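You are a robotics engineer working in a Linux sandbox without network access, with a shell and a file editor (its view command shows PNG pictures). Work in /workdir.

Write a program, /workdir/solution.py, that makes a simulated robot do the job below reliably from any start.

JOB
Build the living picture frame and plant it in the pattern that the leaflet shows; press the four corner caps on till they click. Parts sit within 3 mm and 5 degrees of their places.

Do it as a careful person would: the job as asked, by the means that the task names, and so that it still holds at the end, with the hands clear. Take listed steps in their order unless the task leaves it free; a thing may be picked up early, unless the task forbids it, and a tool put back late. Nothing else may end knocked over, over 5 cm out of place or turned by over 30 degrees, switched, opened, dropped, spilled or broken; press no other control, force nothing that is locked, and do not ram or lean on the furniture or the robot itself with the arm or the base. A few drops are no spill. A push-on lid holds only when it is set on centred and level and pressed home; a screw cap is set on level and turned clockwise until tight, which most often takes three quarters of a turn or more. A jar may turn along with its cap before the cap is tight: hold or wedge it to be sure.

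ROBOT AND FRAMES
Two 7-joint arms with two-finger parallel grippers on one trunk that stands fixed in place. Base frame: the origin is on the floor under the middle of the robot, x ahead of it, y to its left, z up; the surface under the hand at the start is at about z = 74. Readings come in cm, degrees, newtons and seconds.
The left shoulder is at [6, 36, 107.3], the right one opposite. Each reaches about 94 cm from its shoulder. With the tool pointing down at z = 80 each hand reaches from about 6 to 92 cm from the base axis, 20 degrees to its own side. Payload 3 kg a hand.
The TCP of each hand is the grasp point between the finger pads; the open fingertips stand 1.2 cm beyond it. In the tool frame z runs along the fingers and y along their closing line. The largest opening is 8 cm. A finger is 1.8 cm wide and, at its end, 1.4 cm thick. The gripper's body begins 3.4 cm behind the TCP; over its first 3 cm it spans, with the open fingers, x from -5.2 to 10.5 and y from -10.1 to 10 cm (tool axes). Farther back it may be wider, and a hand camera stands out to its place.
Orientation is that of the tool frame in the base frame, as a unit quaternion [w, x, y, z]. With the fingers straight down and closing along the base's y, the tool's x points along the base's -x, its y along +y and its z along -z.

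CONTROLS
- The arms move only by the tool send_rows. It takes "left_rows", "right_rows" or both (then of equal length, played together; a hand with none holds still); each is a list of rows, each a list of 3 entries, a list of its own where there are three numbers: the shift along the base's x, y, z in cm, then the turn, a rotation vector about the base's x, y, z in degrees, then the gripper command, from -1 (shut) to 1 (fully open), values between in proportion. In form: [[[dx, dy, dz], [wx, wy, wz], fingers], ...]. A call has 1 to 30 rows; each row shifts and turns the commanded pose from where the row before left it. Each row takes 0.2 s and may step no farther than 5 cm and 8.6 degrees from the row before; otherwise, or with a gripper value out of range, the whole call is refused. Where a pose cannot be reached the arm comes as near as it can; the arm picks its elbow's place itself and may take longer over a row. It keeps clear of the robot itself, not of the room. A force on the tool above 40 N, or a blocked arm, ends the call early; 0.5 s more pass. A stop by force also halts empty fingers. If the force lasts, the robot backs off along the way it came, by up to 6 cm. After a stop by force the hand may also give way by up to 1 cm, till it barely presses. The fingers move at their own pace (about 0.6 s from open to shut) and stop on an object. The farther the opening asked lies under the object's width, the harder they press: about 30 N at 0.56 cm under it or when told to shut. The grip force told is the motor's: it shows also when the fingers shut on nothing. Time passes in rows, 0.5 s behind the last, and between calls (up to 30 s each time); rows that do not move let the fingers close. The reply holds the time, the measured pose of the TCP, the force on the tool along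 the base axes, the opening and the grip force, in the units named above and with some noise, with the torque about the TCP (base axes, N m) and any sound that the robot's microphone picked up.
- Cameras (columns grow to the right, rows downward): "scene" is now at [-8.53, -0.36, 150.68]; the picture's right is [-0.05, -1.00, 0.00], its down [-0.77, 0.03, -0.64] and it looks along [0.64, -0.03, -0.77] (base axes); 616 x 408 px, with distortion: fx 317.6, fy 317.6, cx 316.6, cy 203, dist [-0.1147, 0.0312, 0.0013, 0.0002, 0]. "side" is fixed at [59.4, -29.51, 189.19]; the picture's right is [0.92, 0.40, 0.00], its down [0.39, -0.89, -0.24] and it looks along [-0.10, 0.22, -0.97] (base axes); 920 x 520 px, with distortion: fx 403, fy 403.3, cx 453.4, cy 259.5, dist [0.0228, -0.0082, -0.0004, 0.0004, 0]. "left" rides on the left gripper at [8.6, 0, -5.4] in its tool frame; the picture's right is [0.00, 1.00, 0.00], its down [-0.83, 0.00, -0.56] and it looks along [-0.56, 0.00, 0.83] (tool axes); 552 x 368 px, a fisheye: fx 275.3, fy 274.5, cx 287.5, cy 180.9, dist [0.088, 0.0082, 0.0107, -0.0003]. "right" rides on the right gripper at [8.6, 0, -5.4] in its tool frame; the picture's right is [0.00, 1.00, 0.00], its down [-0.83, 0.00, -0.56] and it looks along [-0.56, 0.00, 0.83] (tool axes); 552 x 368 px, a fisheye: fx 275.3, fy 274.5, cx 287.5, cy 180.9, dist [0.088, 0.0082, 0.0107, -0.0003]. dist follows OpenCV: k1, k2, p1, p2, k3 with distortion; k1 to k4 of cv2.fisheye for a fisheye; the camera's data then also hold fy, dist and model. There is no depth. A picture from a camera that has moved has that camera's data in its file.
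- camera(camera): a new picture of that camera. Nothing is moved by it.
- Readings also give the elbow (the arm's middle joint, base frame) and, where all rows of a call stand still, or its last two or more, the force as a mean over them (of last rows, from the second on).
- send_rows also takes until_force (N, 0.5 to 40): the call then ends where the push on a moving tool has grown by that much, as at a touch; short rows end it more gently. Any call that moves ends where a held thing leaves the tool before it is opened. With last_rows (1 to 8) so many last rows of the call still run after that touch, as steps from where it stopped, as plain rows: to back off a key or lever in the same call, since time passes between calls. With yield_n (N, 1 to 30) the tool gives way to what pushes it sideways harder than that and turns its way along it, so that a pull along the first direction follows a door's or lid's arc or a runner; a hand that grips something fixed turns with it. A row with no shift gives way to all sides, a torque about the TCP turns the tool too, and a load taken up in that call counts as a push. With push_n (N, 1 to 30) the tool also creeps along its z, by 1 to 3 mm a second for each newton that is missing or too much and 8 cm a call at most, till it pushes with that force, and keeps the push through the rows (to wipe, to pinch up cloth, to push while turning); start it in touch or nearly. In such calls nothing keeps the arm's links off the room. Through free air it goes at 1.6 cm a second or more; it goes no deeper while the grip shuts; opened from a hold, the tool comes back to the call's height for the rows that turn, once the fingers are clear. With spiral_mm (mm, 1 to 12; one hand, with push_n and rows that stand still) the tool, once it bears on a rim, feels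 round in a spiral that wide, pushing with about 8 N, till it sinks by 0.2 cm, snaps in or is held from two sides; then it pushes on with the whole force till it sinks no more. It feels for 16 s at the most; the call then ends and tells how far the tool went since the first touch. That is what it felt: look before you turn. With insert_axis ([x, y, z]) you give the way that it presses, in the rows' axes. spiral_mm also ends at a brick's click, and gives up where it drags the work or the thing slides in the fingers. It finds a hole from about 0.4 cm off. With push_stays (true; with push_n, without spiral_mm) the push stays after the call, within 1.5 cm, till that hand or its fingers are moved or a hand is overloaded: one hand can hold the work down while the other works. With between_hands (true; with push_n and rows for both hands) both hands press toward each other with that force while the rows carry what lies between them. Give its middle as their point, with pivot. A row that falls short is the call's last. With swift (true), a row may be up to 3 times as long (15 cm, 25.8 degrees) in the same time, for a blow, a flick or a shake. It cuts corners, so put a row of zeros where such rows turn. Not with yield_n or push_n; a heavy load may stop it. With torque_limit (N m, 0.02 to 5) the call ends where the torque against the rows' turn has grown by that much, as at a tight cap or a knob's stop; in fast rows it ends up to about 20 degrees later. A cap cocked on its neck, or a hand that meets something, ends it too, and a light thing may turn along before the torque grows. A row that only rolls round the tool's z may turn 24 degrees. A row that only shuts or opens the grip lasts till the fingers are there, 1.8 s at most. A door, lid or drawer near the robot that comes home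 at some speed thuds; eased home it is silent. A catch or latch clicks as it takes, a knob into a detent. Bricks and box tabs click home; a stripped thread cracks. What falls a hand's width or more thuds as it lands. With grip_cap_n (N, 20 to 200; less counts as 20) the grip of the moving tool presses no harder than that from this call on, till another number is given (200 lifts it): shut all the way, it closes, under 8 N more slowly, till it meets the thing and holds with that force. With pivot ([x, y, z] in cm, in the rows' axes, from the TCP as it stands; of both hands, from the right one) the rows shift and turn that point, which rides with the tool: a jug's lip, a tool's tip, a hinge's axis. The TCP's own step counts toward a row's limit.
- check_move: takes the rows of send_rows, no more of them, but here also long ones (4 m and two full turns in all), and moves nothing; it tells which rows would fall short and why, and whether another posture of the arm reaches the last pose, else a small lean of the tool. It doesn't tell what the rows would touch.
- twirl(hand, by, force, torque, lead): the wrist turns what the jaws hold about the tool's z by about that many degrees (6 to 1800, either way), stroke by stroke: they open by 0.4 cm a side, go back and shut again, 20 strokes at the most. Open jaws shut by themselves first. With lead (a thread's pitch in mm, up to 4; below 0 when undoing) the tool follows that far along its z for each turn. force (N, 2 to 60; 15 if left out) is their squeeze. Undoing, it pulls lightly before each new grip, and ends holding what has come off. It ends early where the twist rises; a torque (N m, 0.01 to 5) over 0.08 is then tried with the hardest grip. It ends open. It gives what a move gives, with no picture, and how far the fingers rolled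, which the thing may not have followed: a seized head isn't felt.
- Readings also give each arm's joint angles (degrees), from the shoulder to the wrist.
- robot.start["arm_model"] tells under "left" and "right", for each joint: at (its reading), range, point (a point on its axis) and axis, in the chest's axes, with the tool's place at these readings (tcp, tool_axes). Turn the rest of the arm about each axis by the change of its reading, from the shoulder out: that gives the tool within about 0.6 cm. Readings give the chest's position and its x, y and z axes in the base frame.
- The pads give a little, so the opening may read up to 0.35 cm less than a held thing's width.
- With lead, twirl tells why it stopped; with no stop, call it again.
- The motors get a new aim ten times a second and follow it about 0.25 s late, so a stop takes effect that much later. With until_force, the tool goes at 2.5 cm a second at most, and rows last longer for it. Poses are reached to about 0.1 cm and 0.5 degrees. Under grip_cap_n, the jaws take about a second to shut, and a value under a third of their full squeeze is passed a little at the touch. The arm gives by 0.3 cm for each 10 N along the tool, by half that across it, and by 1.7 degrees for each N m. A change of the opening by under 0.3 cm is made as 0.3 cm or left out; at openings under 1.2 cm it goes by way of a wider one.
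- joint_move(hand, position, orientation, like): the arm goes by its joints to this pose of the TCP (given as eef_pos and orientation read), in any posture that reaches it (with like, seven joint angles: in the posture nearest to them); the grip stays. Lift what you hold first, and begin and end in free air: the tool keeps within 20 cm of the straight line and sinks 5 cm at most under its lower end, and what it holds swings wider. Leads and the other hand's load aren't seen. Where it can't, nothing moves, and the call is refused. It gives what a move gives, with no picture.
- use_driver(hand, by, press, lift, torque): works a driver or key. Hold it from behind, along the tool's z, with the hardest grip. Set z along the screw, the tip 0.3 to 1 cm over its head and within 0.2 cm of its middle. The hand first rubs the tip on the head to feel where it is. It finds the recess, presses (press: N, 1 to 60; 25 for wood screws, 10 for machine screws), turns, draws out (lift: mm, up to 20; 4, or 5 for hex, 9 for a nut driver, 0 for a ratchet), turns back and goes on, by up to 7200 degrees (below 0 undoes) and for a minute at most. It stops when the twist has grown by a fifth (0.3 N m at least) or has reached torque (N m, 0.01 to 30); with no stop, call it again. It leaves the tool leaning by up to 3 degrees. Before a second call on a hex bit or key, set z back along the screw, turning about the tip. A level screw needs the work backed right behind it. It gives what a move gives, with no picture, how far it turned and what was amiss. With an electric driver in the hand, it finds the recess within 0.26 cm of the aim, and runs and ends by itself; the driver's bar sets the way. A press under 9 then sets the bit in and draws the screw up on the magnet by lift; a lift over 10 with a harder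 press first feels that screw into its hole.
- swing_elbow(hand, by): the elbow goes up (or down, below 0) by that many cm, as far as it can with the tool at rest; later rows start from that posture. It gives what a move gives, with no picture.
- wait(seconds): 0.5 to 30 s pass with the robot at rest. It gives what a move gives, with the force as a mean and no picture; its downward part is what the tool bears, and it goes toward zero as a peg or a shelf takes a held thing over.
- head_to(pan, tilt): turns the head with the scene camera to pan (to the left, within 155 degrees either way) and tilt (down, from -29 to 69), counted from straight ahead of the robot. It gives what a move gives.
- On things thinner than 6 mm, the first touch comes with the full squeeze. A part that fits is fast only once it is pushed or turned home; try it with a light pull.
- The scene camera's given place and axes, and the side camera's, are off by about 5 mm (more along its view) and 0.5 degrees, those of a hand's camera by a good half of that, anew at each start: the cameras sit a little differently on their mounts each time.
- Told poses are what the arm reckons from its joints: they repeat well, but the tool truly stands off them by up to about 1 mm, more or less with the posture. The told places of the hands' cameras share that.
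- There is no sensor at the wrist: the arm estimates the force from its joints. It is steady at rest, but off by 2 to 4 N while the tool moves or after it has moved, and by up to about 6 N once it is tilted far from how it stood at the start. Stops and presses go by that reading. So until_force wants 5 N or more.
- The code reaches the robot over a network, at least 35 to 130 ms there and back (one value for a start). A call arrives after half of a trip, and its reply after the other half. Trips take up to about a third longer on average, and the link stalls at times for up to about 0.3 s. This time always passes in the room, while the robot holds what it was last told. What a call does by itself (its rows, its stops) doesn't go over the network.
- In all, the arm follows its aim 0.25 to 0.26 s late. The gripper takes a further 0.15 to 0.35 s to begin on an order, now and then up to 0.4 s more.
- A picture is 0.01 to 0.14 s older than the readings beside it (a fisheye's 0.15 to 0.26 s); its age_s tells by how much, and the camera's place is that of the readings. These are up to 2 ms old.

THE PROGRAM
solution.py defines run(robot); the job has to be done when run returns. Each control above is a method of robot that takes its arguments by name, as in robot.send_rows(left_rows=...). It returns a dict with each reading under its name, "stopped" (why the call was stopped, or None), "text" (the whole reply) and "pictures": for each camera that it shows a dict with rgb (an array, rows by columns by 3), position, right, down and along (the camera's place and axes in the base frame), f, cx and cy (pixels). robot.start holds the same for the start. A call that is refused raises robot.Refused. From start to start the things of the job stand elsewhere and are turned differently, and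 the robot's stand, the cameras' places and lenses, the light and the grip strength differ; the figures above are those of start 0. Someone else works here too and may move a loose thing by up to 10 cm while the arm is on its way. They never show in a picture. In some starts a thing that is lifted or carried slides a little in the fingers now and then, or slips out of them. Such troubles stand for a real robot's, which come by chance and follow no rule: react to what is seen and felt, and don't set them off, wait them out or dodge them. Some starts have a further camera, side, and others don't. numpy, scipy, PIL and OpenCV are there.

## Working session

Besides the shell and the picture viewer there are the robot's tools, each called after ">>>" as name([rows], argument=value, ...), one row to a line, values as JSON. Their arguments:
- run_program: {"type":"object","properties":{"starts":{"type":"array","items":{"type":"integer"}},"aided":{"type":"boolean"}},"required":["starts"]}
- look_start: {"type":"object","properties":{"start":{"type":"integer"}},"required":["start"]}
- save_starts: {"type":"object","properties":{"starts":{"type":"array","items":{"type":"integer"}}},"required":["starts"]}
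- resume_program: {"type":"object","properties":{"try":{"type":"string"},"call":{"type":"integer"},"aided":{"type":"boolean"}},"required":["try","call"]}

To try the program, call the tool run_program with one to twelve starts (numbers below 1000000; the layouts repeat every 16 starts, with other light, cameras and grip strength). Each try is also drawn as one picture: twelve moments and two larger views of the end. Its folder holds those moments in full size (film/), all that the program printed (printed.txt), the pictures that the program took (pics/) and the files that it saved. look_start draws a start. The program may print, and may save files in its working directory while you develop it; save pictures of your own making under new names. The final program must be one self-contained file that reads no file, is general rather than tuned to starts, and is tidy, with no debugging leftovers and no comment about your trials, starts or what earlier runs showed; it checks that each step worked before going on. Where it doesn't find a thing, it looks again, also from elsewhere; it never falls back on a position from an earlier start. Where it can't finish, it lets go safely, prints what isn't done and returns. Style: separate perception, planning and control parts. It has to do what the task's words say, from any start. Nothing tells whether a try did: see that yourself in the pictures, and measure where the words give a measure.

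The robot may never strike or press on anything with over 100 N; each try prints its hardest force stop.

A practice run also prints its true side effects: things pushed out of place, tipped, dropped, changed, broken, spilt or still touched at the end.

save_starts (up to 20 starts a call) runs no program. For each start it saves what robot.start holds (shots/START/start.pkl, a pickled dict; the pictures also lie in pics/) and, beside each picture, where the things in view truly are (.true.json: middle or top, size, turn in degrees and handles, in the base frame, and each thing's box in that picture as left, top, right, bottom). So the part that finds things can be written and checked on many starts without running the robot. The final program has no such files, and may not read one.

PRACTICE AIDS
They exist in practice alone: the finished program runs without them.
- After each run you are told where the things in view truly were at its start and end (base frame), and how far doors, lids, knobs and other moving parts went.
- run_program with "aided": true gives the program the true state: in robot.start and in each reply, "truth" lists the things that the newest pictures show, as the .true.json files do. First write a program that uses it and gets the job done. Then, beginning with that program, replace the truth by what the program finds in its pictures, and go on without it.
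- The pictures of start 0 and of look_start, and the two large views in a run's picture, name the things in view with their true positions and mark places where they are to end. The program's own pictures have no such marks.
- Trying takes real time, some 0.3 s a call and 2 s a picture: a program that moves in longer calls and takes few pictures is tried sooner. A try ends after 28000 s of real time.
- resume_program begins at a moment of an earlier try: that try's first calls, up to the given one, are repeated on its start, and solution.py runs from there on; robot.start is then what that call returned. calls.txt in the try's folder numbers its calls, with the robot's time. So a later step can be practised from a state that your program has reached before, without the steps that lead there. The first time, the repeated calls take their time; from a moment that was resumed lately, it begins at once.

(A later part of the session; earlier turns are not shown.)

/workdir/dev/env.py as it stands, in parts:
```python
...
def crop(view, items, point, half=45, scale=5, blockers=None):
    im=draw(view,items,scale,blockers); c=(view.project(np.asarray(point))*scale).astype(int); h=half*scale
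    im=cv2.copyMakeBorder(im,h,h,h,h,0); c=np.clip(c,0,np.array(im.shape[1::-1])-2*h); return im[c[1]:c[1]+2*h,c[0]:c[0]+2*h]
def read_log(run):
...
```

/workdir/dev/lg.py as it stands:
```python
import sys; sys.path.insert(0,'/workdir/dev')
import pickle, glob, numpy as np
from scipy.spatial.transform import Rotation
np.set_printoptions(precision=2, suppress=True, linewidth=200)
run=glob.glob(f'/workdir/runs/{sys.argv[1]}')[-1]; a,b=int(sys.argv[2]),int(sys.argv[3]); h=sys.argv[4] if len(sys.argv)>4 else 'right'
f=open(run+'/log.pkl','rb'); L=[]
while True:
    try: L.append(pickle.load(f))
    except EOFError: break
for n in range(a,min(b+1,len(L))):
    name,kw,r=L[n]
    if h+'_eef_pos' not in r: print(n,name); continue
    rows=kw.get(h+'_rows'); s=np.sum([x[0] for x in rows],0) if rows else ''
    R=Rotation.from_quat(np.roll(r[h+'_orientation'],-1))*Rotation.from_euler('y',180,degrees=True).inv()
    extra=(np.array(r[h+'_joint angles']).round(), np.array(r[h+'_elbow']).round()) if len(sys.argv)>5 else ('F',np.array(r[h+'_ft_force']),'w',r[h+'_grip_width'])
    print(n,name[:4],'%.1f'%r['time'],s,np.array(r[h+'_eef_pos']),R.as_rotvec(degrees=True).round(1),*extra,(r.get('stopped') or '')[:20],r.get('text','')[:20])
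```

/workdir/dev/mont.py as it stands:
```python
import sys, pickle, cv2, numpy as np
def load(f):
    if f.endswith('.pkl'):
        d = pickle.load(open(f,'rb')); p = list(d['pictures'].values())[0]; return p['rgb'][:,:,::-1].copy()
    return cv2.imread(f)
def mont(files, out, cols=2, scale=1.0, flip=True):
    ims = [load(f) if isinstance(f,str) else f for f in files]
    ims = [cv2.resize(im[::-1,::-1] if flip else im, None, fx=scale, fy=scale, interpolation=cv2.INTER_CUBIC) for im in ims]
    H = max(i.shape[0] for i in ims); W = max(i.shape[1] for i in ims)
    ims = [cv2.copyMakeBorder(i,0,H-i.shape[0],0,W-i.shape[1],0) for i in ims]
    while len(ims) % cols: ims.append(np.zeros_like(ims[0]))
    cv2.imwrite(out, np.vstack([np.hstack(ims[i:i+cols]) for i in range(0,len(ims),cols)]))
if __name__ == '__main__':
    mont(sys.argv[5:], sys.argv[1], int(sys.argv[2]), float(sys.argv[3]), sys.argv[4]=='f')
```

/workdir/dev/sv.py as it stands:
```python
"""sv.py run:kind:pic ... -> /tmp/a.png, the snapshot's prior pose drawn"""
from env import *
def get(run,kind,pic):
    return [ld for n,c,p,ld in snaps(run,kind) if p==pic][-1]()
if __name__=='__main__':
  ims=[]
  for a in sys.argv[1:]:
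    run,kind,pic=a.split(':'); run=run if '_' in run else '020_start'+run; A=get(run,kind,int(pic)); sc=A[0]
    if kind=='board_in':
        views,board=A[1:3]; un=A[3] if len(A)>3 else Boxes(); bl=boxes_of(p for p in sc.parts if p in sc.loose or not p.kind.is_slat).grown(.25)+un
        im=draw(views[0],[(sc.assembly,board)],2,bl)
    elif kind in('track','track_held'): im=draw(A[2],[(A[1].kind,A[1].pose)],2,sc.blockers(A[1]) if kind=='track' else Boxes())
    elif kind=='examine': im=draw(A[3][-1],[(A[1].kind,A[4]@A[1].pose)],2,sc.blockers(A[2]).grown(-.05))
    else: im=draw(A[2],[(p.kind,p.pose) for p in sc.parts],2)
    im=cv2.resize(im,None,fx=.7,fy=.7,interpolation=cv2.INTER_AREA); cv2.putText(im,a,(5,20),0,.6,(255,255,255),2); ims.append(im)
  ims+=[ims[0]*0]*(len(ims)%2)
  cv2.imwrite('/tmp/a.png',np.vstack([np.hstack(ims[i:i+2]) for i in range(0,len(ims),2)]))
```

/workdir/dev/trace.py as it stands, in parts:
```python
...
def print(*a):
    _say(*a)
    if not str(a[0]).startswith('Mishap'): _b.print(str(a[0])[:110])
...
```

>>> run_program(starts=[67,71,74,75,76,77,78,80], aided=true)

```text
start 67: the program ran to its end; ended at 833 s after 419 calls; force stops 0; side effects: none; picture: runs/034_start67/film.png
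truly, at the start (base frame, cm): long frame side middle [53.7, -17.2, 76.9], turned 6.0 degrees; short frame side middle [64.4, -32.0, 76.9], turned 171.0 degrees; long frame side middle [55.0, -24.5, 76.9], turned 0.0 degrees; short frame side middle [76.5, -47.4, 75.0], turned -178.0 degrees; long divider middle [41.5, 0.5, 76.8], turned -90.0 degrees; short divider middle [44.5, -31.0, 76.6], turned 0.0 degrees; short divider middle [44.5, -35.5, 76.6], turned 0.0 degrees; short divider middle [44.5, -40.0, 76.6], turned 0.0 degrees; purple echeveria plug middle [68.6, 43.0, 77.8], turned 173.0 degrees; blue echeveria plug middle [48.9, 42.6, 77.8], turned -99.0 degrees; golden sedum plug middle [62.1, 30.7, 77.9], turned 57.0 degrees; houseleek plug middle [39.5, 41.8, 77.8], turned 44.0 degrees; houseleek plug middle [72.8, 30.7, 77.8], turned 152.0 degrees; golden sedum plug middle [46.5, 31.2, 77.9], turned -90.0 degrees; blue echeveria plug middle [65.9, 19.2, 77.8], turned -156.0 degrees; purple echeveria plug middle [58.7, 47.8, 77.4], turned -109.0 degrees
truly, at the end (base frame, cm): long frame side middle [63.6, 0.5, 78.1], turned 90.0 degrees; short frame side middle [64.4, -32.0, 76.9], turned 171.0 degrees; long frame side middle [68.7, -1.9, 75.9], turned 95.0 degrees; short frame side middle [76.5, -47.4, 75.0], turned -178.0 degrees; long divider middle [41.5, 0.5, 76.8], turned -90.0 degrees; short divider middle [44.5, -31.0, 76.6], turned 0.0 degrees; short divider middle [44.5, -35.5, 76.6], turned 0.0 degrees; short divider middle [44.5, -40.0, 76.6], turned 0.0 degrees; purple echeveria plug middle [68.6, 43.0, 77.8], turned 173.0 degrees; blue echeveria plug middle [48.9, 42.6, 77.8], turned -99.0 degrees; golden sedum plug middle [62.1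, 30.7, 77.9], turned 57.0 degrees; houseleek plug middle [39.5, 41.8, 77.8], turned 44.0 degrees; houseleek plug middle [72.8, 30.7, 77.8], turned 152.0 degrees; golden sedum plug middle [46.5, 31.2, 77.9], turned -90.0 degrees; blue echeveria plug middle [65.9, 19.2, 77.8], turned -156.0 degrees; purple echeveria plug middle [58.7, 47.8, 77.4], turned -109.0 degrees
Stopped, because no way was found to put in the long side at x -6.5, y 0.0 of the board. Not in place: long si

start 71: the program ran to its end; ended at 1555 s after 1043 calls; force stops 0; side effects: none; picture: runs/034_start71/film.png
truly, at the start (base frame, cm): long frame side middle [65.0, -29.0, 76.9], turned 0.0 degrees; short frame side middle [71.5, -40.0, 76.9], turned 0.0 degrees; long frame side middle [65.0, -34.5, 76.9], turned 0.0 degrees; short frame side middle [71.5, -45.2, 76.9], turned 0.0 degrees; long divider middle [51.5, -9.5, 76.8], turned -90.0 degrees; short divider middle [54.5, -41.0, 76.6], turned 0.0 degrees; short divider middle [54.5, -45.5, 76.6], turned 0.0 degrees; short divider middle [54.5, -50.0, 76.6], turned 0.0 degrees; purple echeveria plug middle [78.0, 34.0, 77.8], turned -4.0 degrees; blue echeveria plug middle [50.4, 31.7, 77.8], turned -173.0 degrees; golden sedum plug middle [82.1, 24.8, 77.9], turned 81.0 degrees; houseleek plug middle [67.5, 10.3, 77.8], turned 102.0 degrees; houseleek plug middle [69.9, 29.9, 77.8], turned -5.0 degrees; golden sedum plug middle [56.5, 21.2, 77.9], turned -90.0 degrees; blue echeveria plug middle [59.1, 33.2, 77.8], turned -142.0 degrees; purple echeveria plug middle [75.8, 11.2, 77.8], turned 47.0 degrees
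truly, at the end (base frame, cm): long frame side middle [60.9, -9.6, 78.1], turned 90.0 degrees; short frame side middle [67.3, 2.7, 78.1], turned 0.0 degrees; long frame side middle [73.8, -9.5, 78.1], turned 90.0 degrees; short frame side middle [67.2, -21.8, 78.1], turned 0.0 degrees; long divider middle [64.6, -13.2, 78.9], turned -90.0 degrees; short divider middle [54.5, -41.0, 76.6], turned 0.0 degrees; short divider middle [54.5, -45.5, 76.6], turned 0.0 degrees; short divider middle [54.5, -50.0, 76.6], turned 0.0 degrees; purple echeveria plug middle [78.0, 34.0, 77.8], turned -4.0 degrees; blue echeveria plug middle [50.4, 31.7, 77.8], turned -173.0 degrees; golden sedum plug middle [82.1, 24.8, 77.9], turned 81.0 degrees; houseleek plug middle [67.5, 10.3, 77.8], turned 102.0 degrees; houseleek plug middle [69.9, 29.9, 77.8], turned -5.0 degrees; golden sedum plug middle [56.5, 21.2, 77.9], turned -90.0 degrees; blue echeveria plug middle [59.1, 33.2, 77.8], turned -142.0 degrees; purple echeveria plug middle [75.8, 11.2, 77.8], turned 47.0 degrees
Stopped, because no way was found to put in the long divider at x 0.0, y 0.0 of the board. Not in place: long

start 74: the program ran to its end; ended at 1481 s after 963 calls; force stops 0; side effects: none; picture: runs/034_start74/film.png
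truly, at the start (base frame, cm): long frame side middle [50.0, -29.0, 76.9], turned 0.0 degrees; short frame side middle [56.5, -40.0, 76.9], turned 0.0 degrees; long frame side middle [50.0, -34.5, 76.9], turned 0.0 degrees; short frame side middle [67.9, -45.7, 76.9], turned -97.0 degrees; long divider middle [36.5, -9.5, 76.8], turned -90.0 degrees; short divider middle [39.5, -41.0, 76.6], turned 0.0 degrees; short divider middle [39.5, -45.5, 76.6], turned 0.0 degrees; short divider middle [39.5, -50.0, 76.6], turned 0.0 degrees; purple echeveria plug middle [34.2, 31.8, 77.8], turned 128.0 degrees; blue echeveria plug middle [41.5, 30.0, 77.8], turned -90.0 degrees; golden sedum plug middle [57.0, 19.8, 77.9], turned 85.0 degrees; houseleek plug middle [57.6, 12.2, 77.8], turned -162.0 degrees; houseleek plug middle [69.6, 30.9, 77.8], turned -97.0 degrees; golden sedum plug middle [52.7, 29.0, 77.9], turned -2.0 degrees; blue echeveria plug middle [70.5, 20.3, 77.8], turned 60.0 degrees; purple echeveria plug middle [63.4, 35.0, 77.8], turned -93.0 degrees
truly, at the end (base frame, cm): long frame side middle [45.7, -9.5, 78.1], turned 90.0 degrees; short frame side middle [52.2, 2.7, 78.1], turned 0.0 degrees; long frame side middle [58.6, -9.5, 78.1], turned 90.0 degrees; short frame side middle [52.0, -21.8, 78.1], turned 180.0 degrees; long divider middle [52.1, -9.6, 77.6], turned -90.0 degrees; short divider middle [52.1, -15.4, 77.8], turned 0.0 degrees; short divider middle [52.1, -3.8, 77.8], turned -2.0 degrees; short divider middle [52.1, -9.6, 77.8], turned 0.0 degrees; purple echeveria plug middle [49.3, -18.2, 79.0], turned 180.0 degrees; blue echeveria plug middle [55.1, -6.7, 79.0], turned 177.0 degrees; golden sedum plug middle [49.2, -6.7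, 79.1], turned 0.0 degrees; houseleek plug middle [49.3, -0.8, 79.0], turned -90.0 degrees; houseleek plug middle [54.9, -18.3, 79.0], turned -180.0 degrees; golden sedum plug middle [55.0, -12.5, 79.1], turned -90.0 degrees; blue echeveria plug middle [49.2, -12.5, 79.0], turned 90.0 degrees; purple echeveria plug middle [54.8, -0.6, 79.0], turned 180.0 degrees
The frame is built and planted.

start 75: the program ran to its end; ended at 1366 s after 894 calls; force stops 0; side effects: none; picture: runs/034_start75/film.png
truly, at the start (base frame, cm): long frame side middle [55.0, -19.0, 76.9], turned 0.0 degrees; short frame side middle [61.5, -30.0, 76.9], turned 0.0 degrees; long frame side middle [55.0, -24.5, 76.9], turned 0.0 degrees; short frame side middle [61.5, -35.2, 76.9], turned 0.0 degrees; long divider middle [41.5, 0.5, 76.8], turned -90.0 degrees; short divider middle [44.5, -31.0, 76.6], turned 0.0 degrees; short divider middle [44.5, -35.5, 76.6], turned 0.0 degrees; short divider middle [44.5, -40.0, 76.6], turned 0.0 degrees; purple echeveria plug middle [62.9, 18.4, 77.8], turned 163.0 degrees; blue echeveria plug middle [48.5, 43.2, 77.8], turned 100.0 degrees; golden sedum plug middle [73.0, 39.0, 77.9], turned 92.0 degrees; houseleek plug middle [46.5, 22.4, 77.8], turned -90.0 degrees; houseleek plug middle [40.2, 39.8, 77.8], turned -9.0 degrees; golden sedum plug middle [64.5, 40.2, 77.9], turned -178.0 degrees; blue echeveria plug middle [55.4, 47.0, 77.4], turned -177.0 degrees; purple echeveria plug middle [71.6, 27.9, 77.8], turned 176.0 degrees
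truly, at the end (base frame, cm): long frame side middle [50.8, 0.5, 78.1], turned 91.0 degrees; short frame side middle [57.2, 12.8, 78.1], turned 0.0 degrees; long frame side middle [63.7, 0.5, 78.1], turned 91.0 degrees; short frame side middle [57.4, -11.7, 78.1], turned 0.0 degrees; long divider middle [57.4, 0.6, 77.6], turned -89.0 degrees; short divider middle [57.3, 0.6, 77.8], turned 2.0 degrees; short divider middle [57.3, 6.3, 77.8], turned 1.0 degrees; short divider middle [57.4, -5.3, 77.8], turned -1.0 degrees; purple echeveria plug middle [54.5, -8.2, 79.0], turned -180.0 degrees; blue echeveria plug middle [60.2, 3.5, 79.0], turned 0.0 degrees; golden sedum plug middle [60.3, -2.0, 79.1], turned 2.0 degrees; houseleek plug middle [60.3, -8.1, 79.0], turned 91.0 degrees; houseleek plug middle [54.3, 9.2, 79.0], turned 1.0 degrees; golden sedum plug middle [54.4, 3.3, 79.1], turned 90.0 degrees; blue echeveria plug middle [54.4, -2.4, 79.0], turned -179.0 degrees; purple echeveria plug middle [60.1, 9.2, 79.0], turned -179.0 degrees
The frame is built and planted.

start 76: the program ran to its end; ended at 2018 s after 1123 calls; force stops 0; side effects: none; picture: runs/034_start76/film.png
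truly, at the start (base frame, cm): long frame side middle [65.0, -24.0, 76.9], turned 0.0 degrees; short frame side middle [71.5, -35.0, 76.9], turned 0.0 degrees; long frame side middle [65.0, -29.5, 76.9], turned 0.0 degrees; short frame side middle [71.5, -40.2, 76.9], turned 0.0 degrees; long divider middle [51.5, -4.5, 76.8], turned -90.0 degrees; short divider middle [54.5, -36.0, 76.6], turned 0.0 degrees; short divider middle [54.5, -40.5, 76.6], turned 0.0 degrees; short divider middle [54.5, -45.0, 76.6], turned 0.0 degrees; purple echeveria plug middle [69.8, 17.3, 77.8], turned -91.0 degrees; blue echeveria plug middle [53.0, 35.0, 77.8], turned -120.0 degrees; golden sedum plug middle [82.8, 27.6, 77.9], turned 65.0 degrees; houseleek plug middle [56.5, 17.4, 77.8], turned -90.0 degrees; houseleek plug middle [71.9, 37.5, 77.8], turned 98.0 degrees; golden sedum plug middle [77.5, 13.6, 77.9], turned -76.0 degrees; blue echeveria plug middle [66.0, 26.2, 77.8], turned -90.0 degrees; purple echeveria plug middle [74.3, 25.7, 77.8], turned -151.0 degrees
truly, at the end (base frame, cm): long frame side middle [60.7, -3.7, 78.1], turned 90.0 degrees; short frame side middle [67.2, 8.6, 78.1], turned 0.0 degrees; long frame side middle [73.7, -3.7, 78.1], turned 90.0 degrees; short frame side middle [67.3, -16.0, 78.1], turned 0.0 degrees; long divider middle [67.3, -3.6, 77.6], turned -90.0 degrees; short divider middle [67.3, -3.6, 77.8], turned 0.0 degrees; short divider middle [67.3, 2.1, 77.8], turned 0.0 degrees; short divider middle [67.3, -9.5, 77.8], turned 0.0 degrees; purple echeveria plug middle [70.2, 5.0, 79.0], turned -90.0 degrees; blue echeveria plug middle [64.9, -6.8, 79.5], turned -180.0 degrees; golden sedum plug middle [70.1, -6.5, 79.1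], turned 0.0 degrees; houseleek plug middle [64.4, 5.0, 79.0], turned -90.0 degrees; houseleek plug middle [70.1, -12.3, 79.0], turned 0.0 degrees; golden sedum plug middle [64.4, -0.9, 79.1], turned 90.0 degrees; blue echeveria plug middle [70.1, -0.8, 79.0], turned -180.0 degrees; purple echeveria plug middle [64.4, -12.4, 79.0], turned 179.0 degrees
Stopped, because no way was found to put in the blue plug at x -2.9, y -2.9 of the board. Not in place: blue p

start 77: the program ran to its end; ended at 1226 s after 816 calls; force stops 0; side effects: none; picture: runs/034_start77/film.png
truly, at the start (base frame, cm): long frame side middle [50.0, -19.0, 76.9], turned 0.0 degrees; short frame side middle [56.5, -30.0, 76.9], turned 0.0 degrees; long frame side middle [50.0, -24.5, 76.9], turned 0.0 degrees; short frame side middle [67.9, -36.0, 76.9], turned 0.0 degrees; long divider middle [36.5, 0.5, 76.8], turned -90.0 degrees; short divider middle [39.5, -31.0, 76.6], turned 0.0 degrees; short divider middle [39.5, -35.5, 76.6], turned 0.0 degrees; short divider middle [39.5, -40.0, 76.6], turned 0.0 degrees; purple echeveria plug middle [51.7, 47.8, 77.3], turned -85.0 degrees; blue echeveria plug middle [34.9, 43.4, 77.8], turned 23.0 degrees; golden sedum plug middle [72.9, 26.9, 77.9], turned -171.0 degrees; houseleek plug middle [41.5, 22.4, 77.8], turned -90.0 degrees; houseleek plug middle [69.4, 35.1, 77.8], turned 122.0 degrees; golden sedum plug middle [44.2, 41.8, 77.9], turned 166.0 degrees; blue echeveria plug middle [64.4, 43.9, 77.8], turned 1.0 degrees; purple echeveria plug middle [53.4, 23.8, 77.8], turned -60.0 degrees
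truly, at the end (base frame, cm): long frame side middle [45.8, 0.6, 78.1], turned 90.0 degrees; short frame side middle [52.3, -11.7, 78.1], turned 0.0 degrees; long frame side middle [58.7, 0.5, 78.1], turned 90.0 degrees; short frame side middle [52.2, 12.8, 78.1], turned 0.0 degrees; long divider middle [52.3, 0.6, 77.6], turned -90.0 degrees; short divider middle [52.2, 0.5, 77.8], turned -1.0 degrees; short divider middle [52.2, -5.3, 77.8], turned 0.0 degrees; short divider middle [52.2, 6.4, 77.8], turned 2.0 degrees; purple echeveria plug middle [49.4, -8.2, 79.0], turned -180.0 degrees; blue echeveria plug middle [49.4, -2.4, 79.0], turned 0.0 degrees; golden sedum plug middle [49.4, 3.5, 79.1], turned -179.0 degrees; houseleek plug middle [49.3, 9.2, 79.0], turned 90.0 degrees; houseleek plug middle [55.2, -8.2, 79.0], turned 0.0 degrees; golden sedum plug middle [55.2, -2.4, 79.1], turned 90.0 degrees; blue echeveria plug middle [55.4, 2.7, 79.5], turned -90.0 degrees; purple echeveria plug middle [55.2, 9.2, 79.0], turned -90.0 degrees
The frame is built and planted.

start 78: the program ran to its end; ended at 1476 s after 970 calls; force stops 0; side effects: none; picture: runs/034_start78/film.png
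truly, at the start (base frame, cm): long frame side middle [65.0, -19.0, 76.9], turned 0.0 degrees; short frame side middle [65.4, -47.8, 75.0], turned -171.0 degrees; long frame side middle [65.0, -24.5, 76.9], turned 0.0 degrees; short frame side middle [68.2, -34.5, 76.9], turned -90.0 degrees; long divider middle [51.5, 0.5, 76.8], turned -90.0 degrees; short divider middle [54.5, -31.0, 76.6], turned 0.0 degrees; short divider middle [54.5, -35.5, 76.6], turned 0.0 degrees; short divider middle [54.5, -40.0, 76.6], turned 0.0 degrees; purple echeveria plug middle [67.6, 27.5, 77.8], turned 139.0 degrees; blue echeveria plug middle [75.8, 29.7, 77.8], turned -154.0 degrees; golden sedum plug middle [73.9, 19.4, 77.9], turned 120.0 degrees; houseleek plug middle [73.5, 40.5, 77.8], turned 166.0 degrees; houseleek plug middle [85.0, 27.1, 77.8], turned 126.0 degrees; golden sedum plug middle [49.9, 46.9, 77.6], turned -117.0 degrees; blue echeveria plug middle [83.6, 35.3, 77.8], turned 28.0 degrees; purple echeveria plug middle [80.9, 46.5, 77.6], turned 137.0 degrees
truly, at the end (base frame, cm): long frame side middle [60.8, 0.6, 78.1], turned 90.0 degrees; short frame side middle [67.2, -11.7, 78.1], turned 180.0 degrees; long frame side middle [73.7, 0.5, 78.1], turned 90.0 degrees; short frame side middle [67.3, 12.8, 78.1], turned 180.0 degrees; long divider middle [67.3, 0.5, 77.6], turned -90.0 degrees; short divider middle [67.3, -5.2, 77.8], turned 0.0 degrees; short divider middle [67.3, 6.4, 77.8], turned -3.0 degrees; short divider middle [67.3, 0.5, 77.8], turned 0.0 degrees; purple echeveria plug middle [70.2, 9.3, 79.0], turned 179.0 degrees; blue echeveria plug middle [70.2, 3.4, 79.0], turned 90.0 degrees; golden sedum plug middle [70.2, -2.4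, 79.1], turned 90.0 degrees; houseleek plug middle [70.1, -8.1, 79.0], turned 89.0 degrees; houseleek plug middle [64.5, 9.3, 79.0], turned 179.0 degrees; golden sedum plug middle [64.6, 2.7, 79.5], turned 177.0 degrees; blue echeveria plug middle [64.4, -2.4, 79.0], turned -91.0 degrees; purple echeveria plug middle [64.4, -8.2, 79.0], turned 90.0 degrees
The frame is built and planted.

start 80: the program ran to its end; ended at 1291 s after 835 calls; force stops 0; side effects: none; picture: runs/034_start80/film.png
truly, at the start (base frame, cm): long frame side middle [55.0, -24.0, 76.9], turned 0.0 degrees; short frame side middle [75.6, -44.7, 76.9], turned 178.0 degrees; long frame side middle [55.0, -29.5, 76.9], turned 0.0 degrees; short frame side middle [61.5, -40.2, 76.9], turned 0.0 degrees; long divider middle [41.5, -4.5, 76.8], turned -90.0 degrees; short divider middle [44.5, -36.0, 76.6], turned 0.0 degrees; short divider middle [44.5, -40.5, 76.6], turned 0.0 degrees; short divider middle [44.5, -45.0, 76.6], turned 0.0 degrees; purple echeveria plug middle [56.4, 15.6, 77.8], turned 93.0 degrees; blue echeveria plug middle [41.2, 38.5, 77.8], turned 105.0 degrees; golden sedum plug middle [65.8, 14.0, 77.9], turned 136.0 degrees; houseleek plug middle [46.5, 17.4, 77.8], turned -90.0 degrees; houseleek plug middle [48.9, 36.6, 77.8], turned 134.0 degrees; golden sedum plug middle [46.5, 26.2, 77.9], turned -90.0 degrees; blue echeveria plug middle [67.9, 25.2, 77.8], turned -173.0 degrees; purple echeveria plug middle [70.2, 35.8, 77.8], turned 38.0 degrees
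truly, at the end (base frame, cm): long frame side middle [50.8, -4.5, 78.1], turned 90.0 degrees; short frame side middle [57.2, -16.8, 78.1], turned -180.0 degrees; long frame side middle [63.6, -4.5, 78.1], turned 90.0 degrees; short frame side middle [57.1, 7.7, 78.1], turned 0.0 degrees; long divider middle [57.2, -4.5, 77.6], turned -90.0 degrees; short divider middle [57.2, -4.5, 77.8], turned 0.0 degrees; short divider middle [57.2, 1.3, 77.8], turned 0.0 degrees; short divider middle [57.3, -10.3, 77.8], turned 0.0 degrees; purple echeveria plug middle [54.4, -13.2, 79.0], turned -179.0 degrees; blue echeveria plug middle [60.2, -1.6, 79.0], turned 0.0 degrees; golden sedum plug middle [54.3, -1.6, 79.1], turned 90.0 degrees; houseleek plug middle [60.1, -13.3, 79.0], turned -180.0 degrees; houseleek plug middle [54.3, 4.2, 79.0], turned 90.0 degrees; golden sedum plug middle [60.2, -7.4, 79.1], turned -179.0 degrees; blue echeveria plug middle [54.4, -7.4, 79.0], turned 90.0 degrees; purple echeveria plug middle [60.1, 4.2, 79.0], turned 0.0 degrees
The frame is built and planted.
```

```bash
cd /workdir/dev; python3 judge.py 034 2>&1 | cut -c1-220; for r in 77 78; do echo == $r; grep -A26 -E "INJECT plug" ../runs/034_start$r/trace.txt | grep -vE "elbow|held|drift|board|lined|hold|among" | sed -e 's/of the board//' | cut -c1-170; done
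```

```text
034_start67 not done
034_start71 not done
034_start74 1481s long frame 0.12 0.0 0 0|short frame 0.06 0.0 0 0|long div 0.05 0.0 0 1|short div 0.07 0.0 2 2|plug 0.38 0.1 3 0
034_start75 1366s long frame 0.11 0.0 1 0|short frame 0.06 0.0 0 0|long div 0.11 0.0 1 3|short div 0.06 0.0 2 0|plug 0.35 0.1 2 0
034_start76 not done
034_start77 1226s long frame 0.08 0.0 0 0|short frame 0.06 0.0 0 0|long div 0.08 0.0 0 2|short div 0.08 0.0 2 0|plug 0.80 0.5 1 40
034_start78 1476s long frame 0.08 0.0 0 0|short frame 0.06 0.0 0 0|long div 0.06 0.0 0 2|short div 0.07 0.0 3 1|plug 0.79 0.5 3 44
034_start80 1291s long frame 0.06 0.0 0 0|short frame 0.09 0.0 0 0|long div 0.03 0.0 0 0|short div 0.08 0.0 0 0|plug 0.11 0.1 1 0
40 plugs mean [ 0.03 -0.03] sd [0.08 0.19] largest [0.1  0.11 0.12 0.14 0.35 0.38 0.79 0.8 ]
== 77
[463 p72 698s] INJECT plug blue [3.58 5.89 9.86]
[463 p72 698s] Mishap: dropped on purpose.
[478 p76 717s]   examine False 4 [-0.31  0.15 -0.  ] [0.34 0.14]
[478 p76 717s] search 1.4s dropped [] new ['blue plug [55.2, 3.3, 77.5] t0'] missing [] MB 285
[481 p77 729s]   track True [-0.02 -0.04  0.05  0.13  0.15  0.47] sup 0.89
[506 p81 763s]   examine True 1 [-0.05  0.04 -0.  ] [0.07 0.09]
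[509 p82 768s]   track True [-0.02 -0.04  0.08  0.38  0.74  0.91] sup 0.87
[521 p83 786s] INJECT plug green [-3.03  4.93  9.88]
[521 p83 786s] Mishap: dropped on purpose.
[535 p87 804s]   examine False 4 [ 0.    0.13 -0.  ] [0.13 0.51]
[535 p87 804s] search 0.9s dropped [] new ['green plug [49.4, 5.4, 81.3] t8'] missing [] MB 285
[538 p88 815s]   track True [-0.03 -0.01  0.05 -0.5   0.   -0.74] sup 0.78
[577 p94 876s]   examine False 1 [ 0.08 -0.13  0.01] [0.16 0.37]
[577 p94 876s] search 0.8s dropped [] new ['green plug [37.9, -20.5, 76.3] t0'] missing [] MB 285
[584 p95 887s]   track True [-0.05 -0.01  0.1  -0.21 -0.24  0.59] sup 0.90
== 78
[768 p136 1168s] INJECT plug gold [ 2.98 -2.95  9.87]
[768 p136 1168s] Mishap: dropped on purpose.
[783 p140 1192s]   examine True 4 [-0.16  0.05 -0.  ] [0.16 0.29]
[783 p140 1192s] search 0.4s dropped [] new ['gold plug [70.1, -2.3, 77.5] t0'] missing [] MB 285
[787 p141 1206s]   track True [-0.02 -0.08  0.02  0.34  0.51  0.01] sup 0.90
[811 p145 1239s]   examine True 1 [-0.02  0.1  -0.01] [0.1  0.14]
[814 p146 1245s]   track True [ 0.03  0.07  0.02 -0.52 -0.12  0.86] sup 0.93
[839 p150 1277s]   examine True 1 [ 0.13 -0.03  0.  ] [0.13 0.22]
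--
[852 p151 1300s] INJECT plug gold [-3.46  4.72 10.06]
[852 p151 1300s] Mishap: dropped on purpose.
[865 p155 1318s]   examine False 4 [-0.1   0.25  0.  ] [0.27 0.2 ]
[865 p155 1318s] search 1.8s dropped [] new ['gold plug [64.4, 3.5, 77.5] t0'] missing [] MB 285
[868 p156 1329s]   track True [-0.05  0.02  0.06 -0.16 -0.85  0.05] sup 0.86
[893 p160 1362s]   examine True 1 [-0.05  0.03 -0.  ] [0.06 0.03]
[897 p161 1370s]   track True [ 0.    0.07  0.04 -0.44  0.33 -0.12] sup 0.88
[936 p168 1432s]   examine False 4 [ 0.07 -0.17 -0.  ] [0.18 0.13]
[936 p168 1432s] search 1.1s dropped [] new ['purple plug [57.0, -24.3, 76.3] t0'] missing [] MB 285
```

```bash
cd /workdir/dev; for r in 76; do echo == $r; grep -E "INJECT|PLAN|Mishap|search|!!" ../runs/034_start$r/trace.txt | sed -e 's/of the board//; s/ MB.*//' | awk '/INJECT plug/{f=1} f' | head -42 | cut -c1-170; done;  for r in 67 71; do echo == $r; grep -E "INJECT|PLAN|Mishap|search|!!" ../runs/034_start$r/trace.txt | sed -e 's/of the board//; s/ MB.*//' | awk '/INJECT long/{f=1} f' | head -14 | cut -c1-170; done
```

```text
== 76
[621 p104 957s] INJECT plug gold [-0.32  5.79  9.88]
[621 p104 957s] Mishap: dropped on purpose.
[636 p108 978s] search 4.8s dropped [] new ['gold plug [67.2, 2.4, 81.0] t1'] missing []
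[636 p108 978s] PLAN 2.7s blue plug [53.0, 35.0, 76.4] t0 -> blue plug at x -2.9, y -2.9  l c1.3 o6.7 k0 g[-0.3, 0.0, 1.8] yaw 60>0 tilt 10>10
[652 p110 1016s] INJECT plug blue [-5.56 -2.89 10.02]
[652 p110 1016s] Mishap: dropped on purpose.
[668 p114 1041s] search 6.5s dropped [] new ['blue plug [64.2, -6.8, 78.5] t35'] missing []
[668 p114 1041s] PLAN 0.0s blue plug [64.2, -6.8, 78.5] t35 -> blue plug at x -2.9, y -2.9  PRESS
[689 p118 1083s] search 6.9s dropped ['gold plug [67.2, 2.4, 81.0] t1'] new ['gold plug [64.2, -6.8, 77.6] t0'] missing ['plug']
[727 p128 1143s] search 9.4s dropped ['gold plug [64.2, -6.8, 77.6] t0'] new ['blue plug [64.0, -6.6, 78.2] t28', 'gold plug [67.2, 2.4, 81.0] t1'] missing []
[727 p128 1143s] PLAN 0.0s blue plug [64.0, -6.6, 78.2] t28 -> blue plug at x -2.9, y -2.9  PRESS
[744 p132 1182s] search 7.3s dropped ['gold plug [67.2, 2.4, 81.0] t1'] new ['blue plug [64.1, -6.8, 78.4] t31', 'gold plug [67.2, 2.3, 81.0] t3'] missing []
[744 p132 1182s] PLAN 0.0s blue plug [64.1, -6.8, 78.4] t31 -> blue plug at x -2.9, y -2.9  PRESS
[760 p136 1218s] search 6.2s dropped ['gold plug [67.2, 2.3, 81.0] t3'] new ['blue plug [64.1, -6.8, 78.4] t31', 'gold plug [67.2, 2.3, 81.0] t1'] missing []
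[760 p136 1218s] PLAN 0.7s gold plug [67.2, 2.3, 81.0] t1 -> None r c8.9 o6.7 k0 g[-2.1, 0.0, 1.1] yaw -63>135 tilt 39>40
[763 p137 1235s] Mishap: the plug lies otherwise than planned for.
[764 p137 1236s] PLAN 0.8s gold plug [67.2, 2.2, 81.1] t2 -> None r c8.6 o6.7 k0 g[-1.8, 0.0, 1.3] yaw -65>135 tilt 31>30
[767 p138 1240s] Mishap: the plug lies otherwise than planned for.
[768 p138 1241s] PLAN 5.2s purple plug [74.3, 25.7, 76.4] t0 -> purple plug at x -2.9, y -8.7  l c2.0 o6.7 k0 g[-0.3, 0.0, 1.8] yaw 29>-0 tilt 10>10
[796 p143 1289s] PLAN 10.3s None
[810 p147 1318s] search 4.3s dropped [] new ['gold plug [64.6, -7.0, 77.5] t0', 'blue plug [80.7, -16.7, 85.4] t133'] missing []
[823 p151 1348s] search 5.9s dropped ['gold plug [64.6, -7.0, 77.5] t0', 'blue plug [80.7, -16.7, 85.4] t133'] new ['gold plug [64.4, -6.8, 77.6] t0'] missing ['plug']
[856 p161 1401s] search 9.6s dropped ['gold plug [64.4, -6.8, 77.6] t0'] new ['blue plug [64.3, -6.7, 78.6] t37', 'gold plug [67.1, 2.3, 81.0] t0'] missing []
[856 p161 1401s] PLAN 10.1s None
[869 p165 1438s] search 6.8s dropped [] new ['gold plug [64.4, -6.8, 77.5] t0'] missing ['plug']
[883 p169 1472s] search 3.4s dropped ['gold plug [64.4, -6.8, 77.5] t0'] new ['gold plug [64.2, -6.6, 78.3] t13'] missing ['plug']
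[916 p179 1523s] search 14.0s dropped ['gold plug [64.2, -6.6, 78.3] t13'] new ['blue plug [64.1, -6.8, 78.4] t35', 'gold plug [67.2, 2.4, 81.0] t0'] missing []
[916 p179 1523s] PLAN 10.0s None
[928 p183 1563s] search 3.2s dropped [] new ['gold plug [64.2, -6.8, 77.6] t9'] missing ['plug']
[942 p187 1592s] search 10.3s dropped ['gold plug [64.2, -6.8, 77.6] t9'] new ['blue plug [64.2, -6.8, 78.6] t40', 'gold plug [67.2, 2.3, 81.1] t4'] missing []
[942 p187 1592s] PLAN 0.7s gold plug [67.2, 2.3, 81.1] t4 -> None r c10.2 o6.7 k0 g[0.0, 1.5, 1.7] yaw -63>135 tilt 36>40
[978 p194 1666s] search 1.3s dropped [] new ['gold plug [55.1, -3.4, 76.4] t0'] missing []
[978 p194 1666s] PLAN 2.8s gold plug [55.1, -3.4, 76.4] t0 -> gold plug at x -2.9, y 2.9  r c2.7 o6.7 k0 g[-0.3, 0.0, 1.8] yaw 45>90 tilt 10>10
[1006 p199 1711s] PLAN 5.1s None
[1019 p203 1735s] search 6.0s dropped [] new ['blue plug [64.1, -6.8, 78.5] t42'] missing []
[1019 p203 1735s] PLAN 5.1s None
[1031 p207 1767s] search 5.4s dropped [] new ['blue plug [64.2, -6.8, 78.4] t34'] missing []
[1031 p207 1767s] PLAN 5.2s None
[1043 p211 1799s] search 6.1s dropped [] new ['blue plug [64.1, -6.9, 78.5] t34'] missing []
[1043 p211 1799s] PLAN 5.3s None
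[1056 p215 1832s] search 6.4s dropped [] new ['blue plug [64.4, -6.7, 78.8] t22'] missing []
[1056 p215 1832s] PLAN 5.5s None
== 67
[93 p23 164s] INJECT long side  [ 7.04 -2.55 10.11]
[93 p23 164s] Mishap: dropped on purpose.
[106 p27 182s] search 1.9s dropped [] new ['long side [68.7, -1.9, 75.9] t90'] missing []
[106 p27 182s] PLAN 0.9s long side [53.7, -17.2, 76.9] t0 -> long side at x 6.5, y 0.0  r c0.8 o4.2 k0 g[-6.3, 0.0, 0.9] yaw 6>90 tilt 0>0
[116 p28 203s] !! [] stopped in row 5 (right hand): the held thing left the tool; the commanded pose is now the measured one
[116 p28 203s] Mishap: the long side slipped out of the fingers.
[129 p32 220s] search 2.2s dropped [] new ['long side [53.2, -17.3, 76.9] t0'] missing []
[129 p32 220s] PLAN 0.9s long side [53.2, -17.3, 76.9] t0 -> long side at x 6.5, y 0.0  r c1.9 o4.2 k0 g[7.7, -0.0, 0.9] yaw 6>90 tilt 0>0
[162 p37 269s] PLAN 10.3s None
[177 p41 300s] search 1.4s dropped [] new ['long side [68.7, -1.9, 75.9] t90'] missing []
[192 p45 327s] search 0.9s dropped [] new [] missing []
[192 p45 327s] PLAN 10.5s None
[205 p49 363s] search 1.5s dropped [] new ['long side [68.8, -1.9, 75.9] t90'] missing []
[218 p53 387s] search 0.9s dropped [] new [] missing []
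== 71
[320 p50 481s] INJECT long divider  [-4.77 -8.4  14.71]
[320 p50 481s] Mishap: dropped on purpose.
[334 p54 501s] search 1.7s dropped [] new [] missing ['long divider']
[367 p64 548s] search 3.2s dropped [] new [] missing ['long divider']
[400 p74 592s] search 4.7s dropped [] new [] missing ['long divider']
[400 p74 592s] PLAN 0.0s None
[416 p78 622s] search 1.3s dropped [] new [] missing ['long divider']
[448 p88 670s] search 3.5s dropped [] new [] missing ['long divider']
[482 p98 715s] search 4.0s dropped [] new [] missing ['long divider']
[482 p98 715s] PLAN 0.0s None
[495 p102 740s] search 1.5s dropped [] new [] missing ['long divider']
[529 p112 791s] search 3.3s dropped [] new [] missing ['long divider']
[562 p122 835s] search 4.1s dropped [] new [] missing ['long divider']
[562 p122 835s] PLAN 0.0s None
```

```bash
cd /workdir/dev; cat > u8.py <<'E'
from env import *
from sv import get
rows=[]
for run,pic,name,c in (('034_start71',54,'long divider',None),('034_start67',41,'long frame side',(68.7,-1.9,75.9)),('034_start76',118,'blue',(64.9,-6.8,79.5)),('034_start77',76,'blue',(55.4,2.7,79.5))):
    sc,views,lo,hi=get(run,'search',pic); L=read_log(run); pics=[r for n,kw,r in L if n=='camera']
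    T=[t for t in pics[views[0].pic-1]['truth'] if name in t['name']]; t=min(T,key=lambda t:np.linalg.norm(t['centre']-np.array(c or sc.bench.board[:3,3]))); print(t['centre'],t['tilt'],t['yaw'],sc.bench.board[:3,3])
    ims=[crop(v,[],t['centre'],*((150,1) if 'long' in name else (50,3))) for v in views[:4]]; ims=[cv2.resize(i,(300,300)) for i in ims]
    rows.append(np.hstack(ims+[ims[0]*0]*(4-len(ims))))
cv2.imwrite('/tmp/a.png',np.vstack(rows))
E
python3 u8.py; python3 lg.py 034_start76 668 676 left | cut -c1-200
```

```text
[64.6, -13.2, 78.9] 90 -90.0 [67.38 -9.47 76.1 ]
[68.7, -1.9, 75.9] 90 95.0 [57.12  0.47 76.14]
[65.0, -6.8, 79.5] 34 -180.0 [67.31 -3.7  76.06]
[55.4, 2.7, 79.5] 40 -90.0 [52.32  0.42 76.02]
668 camera
669 swin 1053.8  [49.96 37.45 98.01] [ 0.3  0.  -0.1] F [ 0.9 -1.7 -0.4] w 7.41  
670 swin 1054.7  [49.96 37.45 98.01] [ 0.3  0.  -0.1] F [ 0.9 -1.7 -0.4] w 7.41  
671 send 1057.3  [49.95 37.46 98.01] [ 0.3  0.  -0.1] F [ 0.1  0.1 -1.1] w 7.41  
672 send 1060.6  [49.96 37.45 98.01] [ 0.3  0.  -0.1] F [ 0.3  0.  -2.1] w 7.41 stopped in row 13 (r 
673 send 1062.2  [49.96 37.45 98.  ] [ 0.3  0.  -0.1] F [ 0.4 -0.1 -2.2] w 7.41  
674 send 1063.4 [0. 0. 0.] [49.96 37.45 98.01] [ 0.3  0.  -0.1] F [ 0.3 -0.1 -2.2] w 7.99  
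675 send 1064.6  [49.96 37.45 98.01] [ 0.3  0.  -0.1] F [ 0.3 -0.1 -2.3] w 7.99  
676 send 1066.5  [49.95 37.45 98.01] [ 0.3  0.  -0.1] F [ 0.  -1.7 -2. ] w 7.99  
```

View /tmp/a.png

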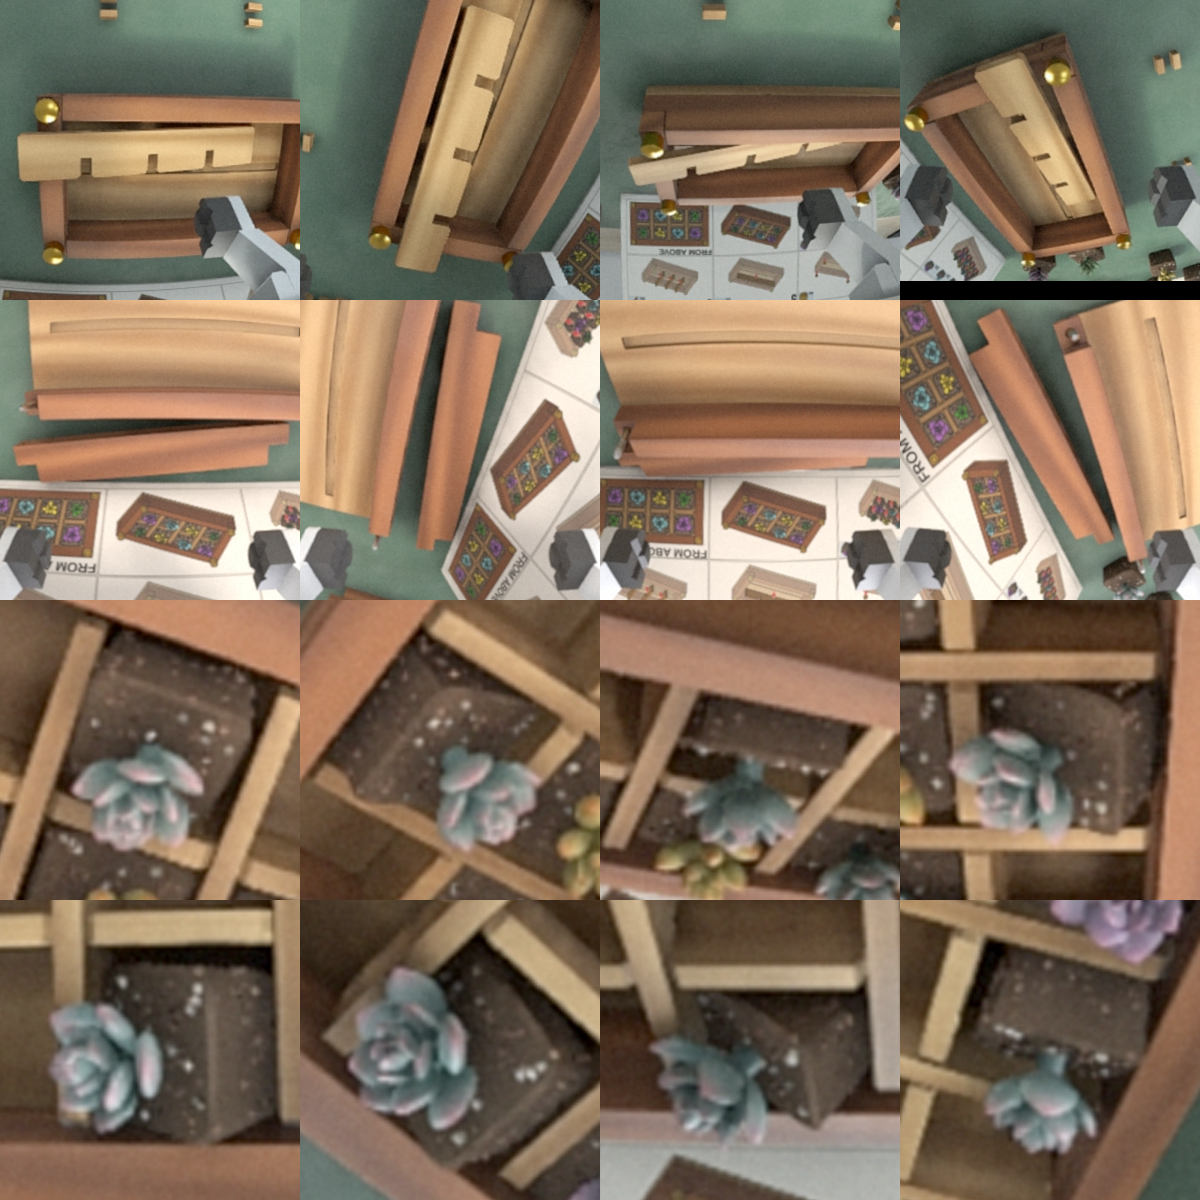

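```bash
cd /workdir/dev; for r in ../runs/033* ../runs/034*; do grep -E "INJECT|search" $r/trace.txt | grep -A2 -E "INJECT (short|long) " | sed -e 's/ MB.*//; s/dropped \[\] //' | cut -c1-130 | sed "s/^/${r: -2} /"; done; python3 lg.py 034_start76 671 673 right | cut -c1-220;  python3 lg.py 034_start76 727 731 right | cut -c1-220
```

```text
64 [155 p32 253s] INJECT short side  [-6.95 -0.85 12.51]
64 [168 p36 268s] search 2.3s new ['short side [50.2, -5.3, 82.2] t0'] missing []
64 [303 p52 474s] INJECT cap  [-6.4  12.2   8.72]
64 --
64 [416 p68 658s] INJECT short divider  [-7.36  5.8  10.78]
64 [431 p72 681s] search 1.9s new ['short divider [39.4, 1.7, 75.8] t113'] missing []
64 [624 p103 966s] INJECT plug gold [1.39 0.71 9.85]
65 [149 p32 244s] INJECT short side  [-3.98 -7.21 12.77]
65 [163 p36 261s] search 2.3s new ['short side [54.5, -1.7, 80.6] t32'] missing []
65 [292 p52 459s] INJECT cap  [-6.1   3.31  8.63]
66 [153 p32 260s] INJECT short side  [-6.41 -1.76 13.13]
66 [167 p36 282s] search 2.2s new [] missing ['short side']
66 [204 p46 336s] search 4.3s new ['short side [59.2, 3.7, 80.6] t38'] missing []
68 [509 p87 876s] INJECT short divider  [-1.85 -5.8   9.07]
68 [524 p91 893s] search 0.9s new ['short divider [57.2, -0.3, 77.8] t0'] missing []
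68 [625 p108 1045s] INJECT plug green [ 2.78 -7.63  9.84]
70 [155 p32 261s] INJECT short side  [-4.57 -5.37 13.43]
70 [170 p36 285s] search 1.9s new [] missing ['short side']
70 [206 p46 337s] search 4.7s new [] missing ['short side']
72 [195 p38 298s] INJECT short side  [ -2.58 -12.86   9.66]
72 [208 p42 315s] search 1.1s new ['short side [62.0, -11.6, 78.0] t0'] missing []
72 [274 p51 417s] search 0.5s new [] missing []
72 --
72 [450 p77 698s] INJECT long divider  [-2.89 12.08 14.7 ]
72 [464 p81 717s] search 2.2s new ['long divider [50.0, 13.4, 75.3] t90'] missing []
72 [610 p101 963s] INJECT plug purple [ 2.08 10.49  9.85]
67 [93 p23 164s] INJECT long side  [ 7.04 -2.55 10.11]
67 [106 p27 182s] search 1.9s new ['long side [68.7, -1.9, 75.9] t90'] missing []
67 [129 p32 220s] search 2.2s new ['long side [53.2, -17.3, 76.9] t0'] missing []
71 [320 p50 481s] INJECT long divider  [-4.77 -8.4  14.71]
71 [334 p54 501s] search 1.7s new [] missing ['long divider']
71 [367 p64 548s] search 3.2s new [] missing ['long divider']
74 [314 p50 487s] INJECT long divider  [ -1.59 -10.8   14.7 ]
74 [328 p54 507s] search 2.0s new [] missing ['long divider']
74 [363 p64 555s] search 3.4s new ['long divider [50.3, -17.2, 81.0] t16'] missing []
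75 [155 p37 253s] INJECT long side  [ -6.18 -12.76  14.8 ]
75 [170 p41 273s] search 2.0s new ['long side [53.7, -13.5, 77.0] t93'] missing []
75 [569 p94 870s] INJECT plug gold [ 3.3  -2.02  9.87]
76 [90 p22 162s] INJECT long side  [ 6.83 -6.35 14.8 ]
76 [103 p26 181s] search 2.1s new ['long side [74.2, -11.4, 78.1] t0'] missing []
76 [191 p43 323s] search 1.0s new ['long side [60.7, -3.8, 78.1] t0'] missing []
78 [470 p73 741s] INJECT short divider  [-2.75  5.79  9.38]
78 [488 p77 769s] search 1.0s new [] missing ['short divider']
78 [523 p87 819s] search 3.5s new [] missing ['short divider']
80 [321 p50 503s] INJECT long divider  [-6.32 -7.13 14.72]
80 [334 p54 522s] search 1.1s new ['long divider [53.2, -11.9, 80.4] t90'] missing []
80 [514 p80 805s] INJECT plug blue [ 5.79 12.66  9.88]
671 send 1057.3 [ 1.76  6.23 -6.58] [63.49 -4.94 86.  ] [ 0.1  0.  30.3] F [ 0.   0.5 -0.8] w 0.0  
672 send 1060.6 [ 0.08  0.01 -6.54] [63.62 -4.97 83.42] [-0.   0.  30.1] F [ 0.2  1.  -1.1] w 0.0 stopped in row 13 (r 
673 send 1062.2 [-0.05  0.04  5.06] [63.47 -4.93 88.47] [ 0.1 -0.1 29.7] F [ 0.3  0.2 -1.2] w 0.0  
727 camera
728 send 1155.6  [ 49.96 -46.52  98.03] [0.  0.3 0. ] F [ 0.6 -0.5 -1.3] w 7.99  
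729 send 1159.5 [ 13.11  41.55 -12.27] [63.14 -4.87 85.86] [-0.1 -0.2 29.9] F [ 1.   0.  -0.6] w 0.0  
730 send 1163.3 [-0.1  -0.15 -6.39] [63.09 -4.99 82.1 ] [-0.1 -0.2 29.9] F [-0.7  0.3 -0.6] w 0.0 stopped in row 16 (r 
731 send 1165.1 [-0.05 -0.03  6.16] [63.04 -5.13 88.24] [-0.   0.2 29.9] F [-0.2  0.2 -1.8] w 0.0  
```

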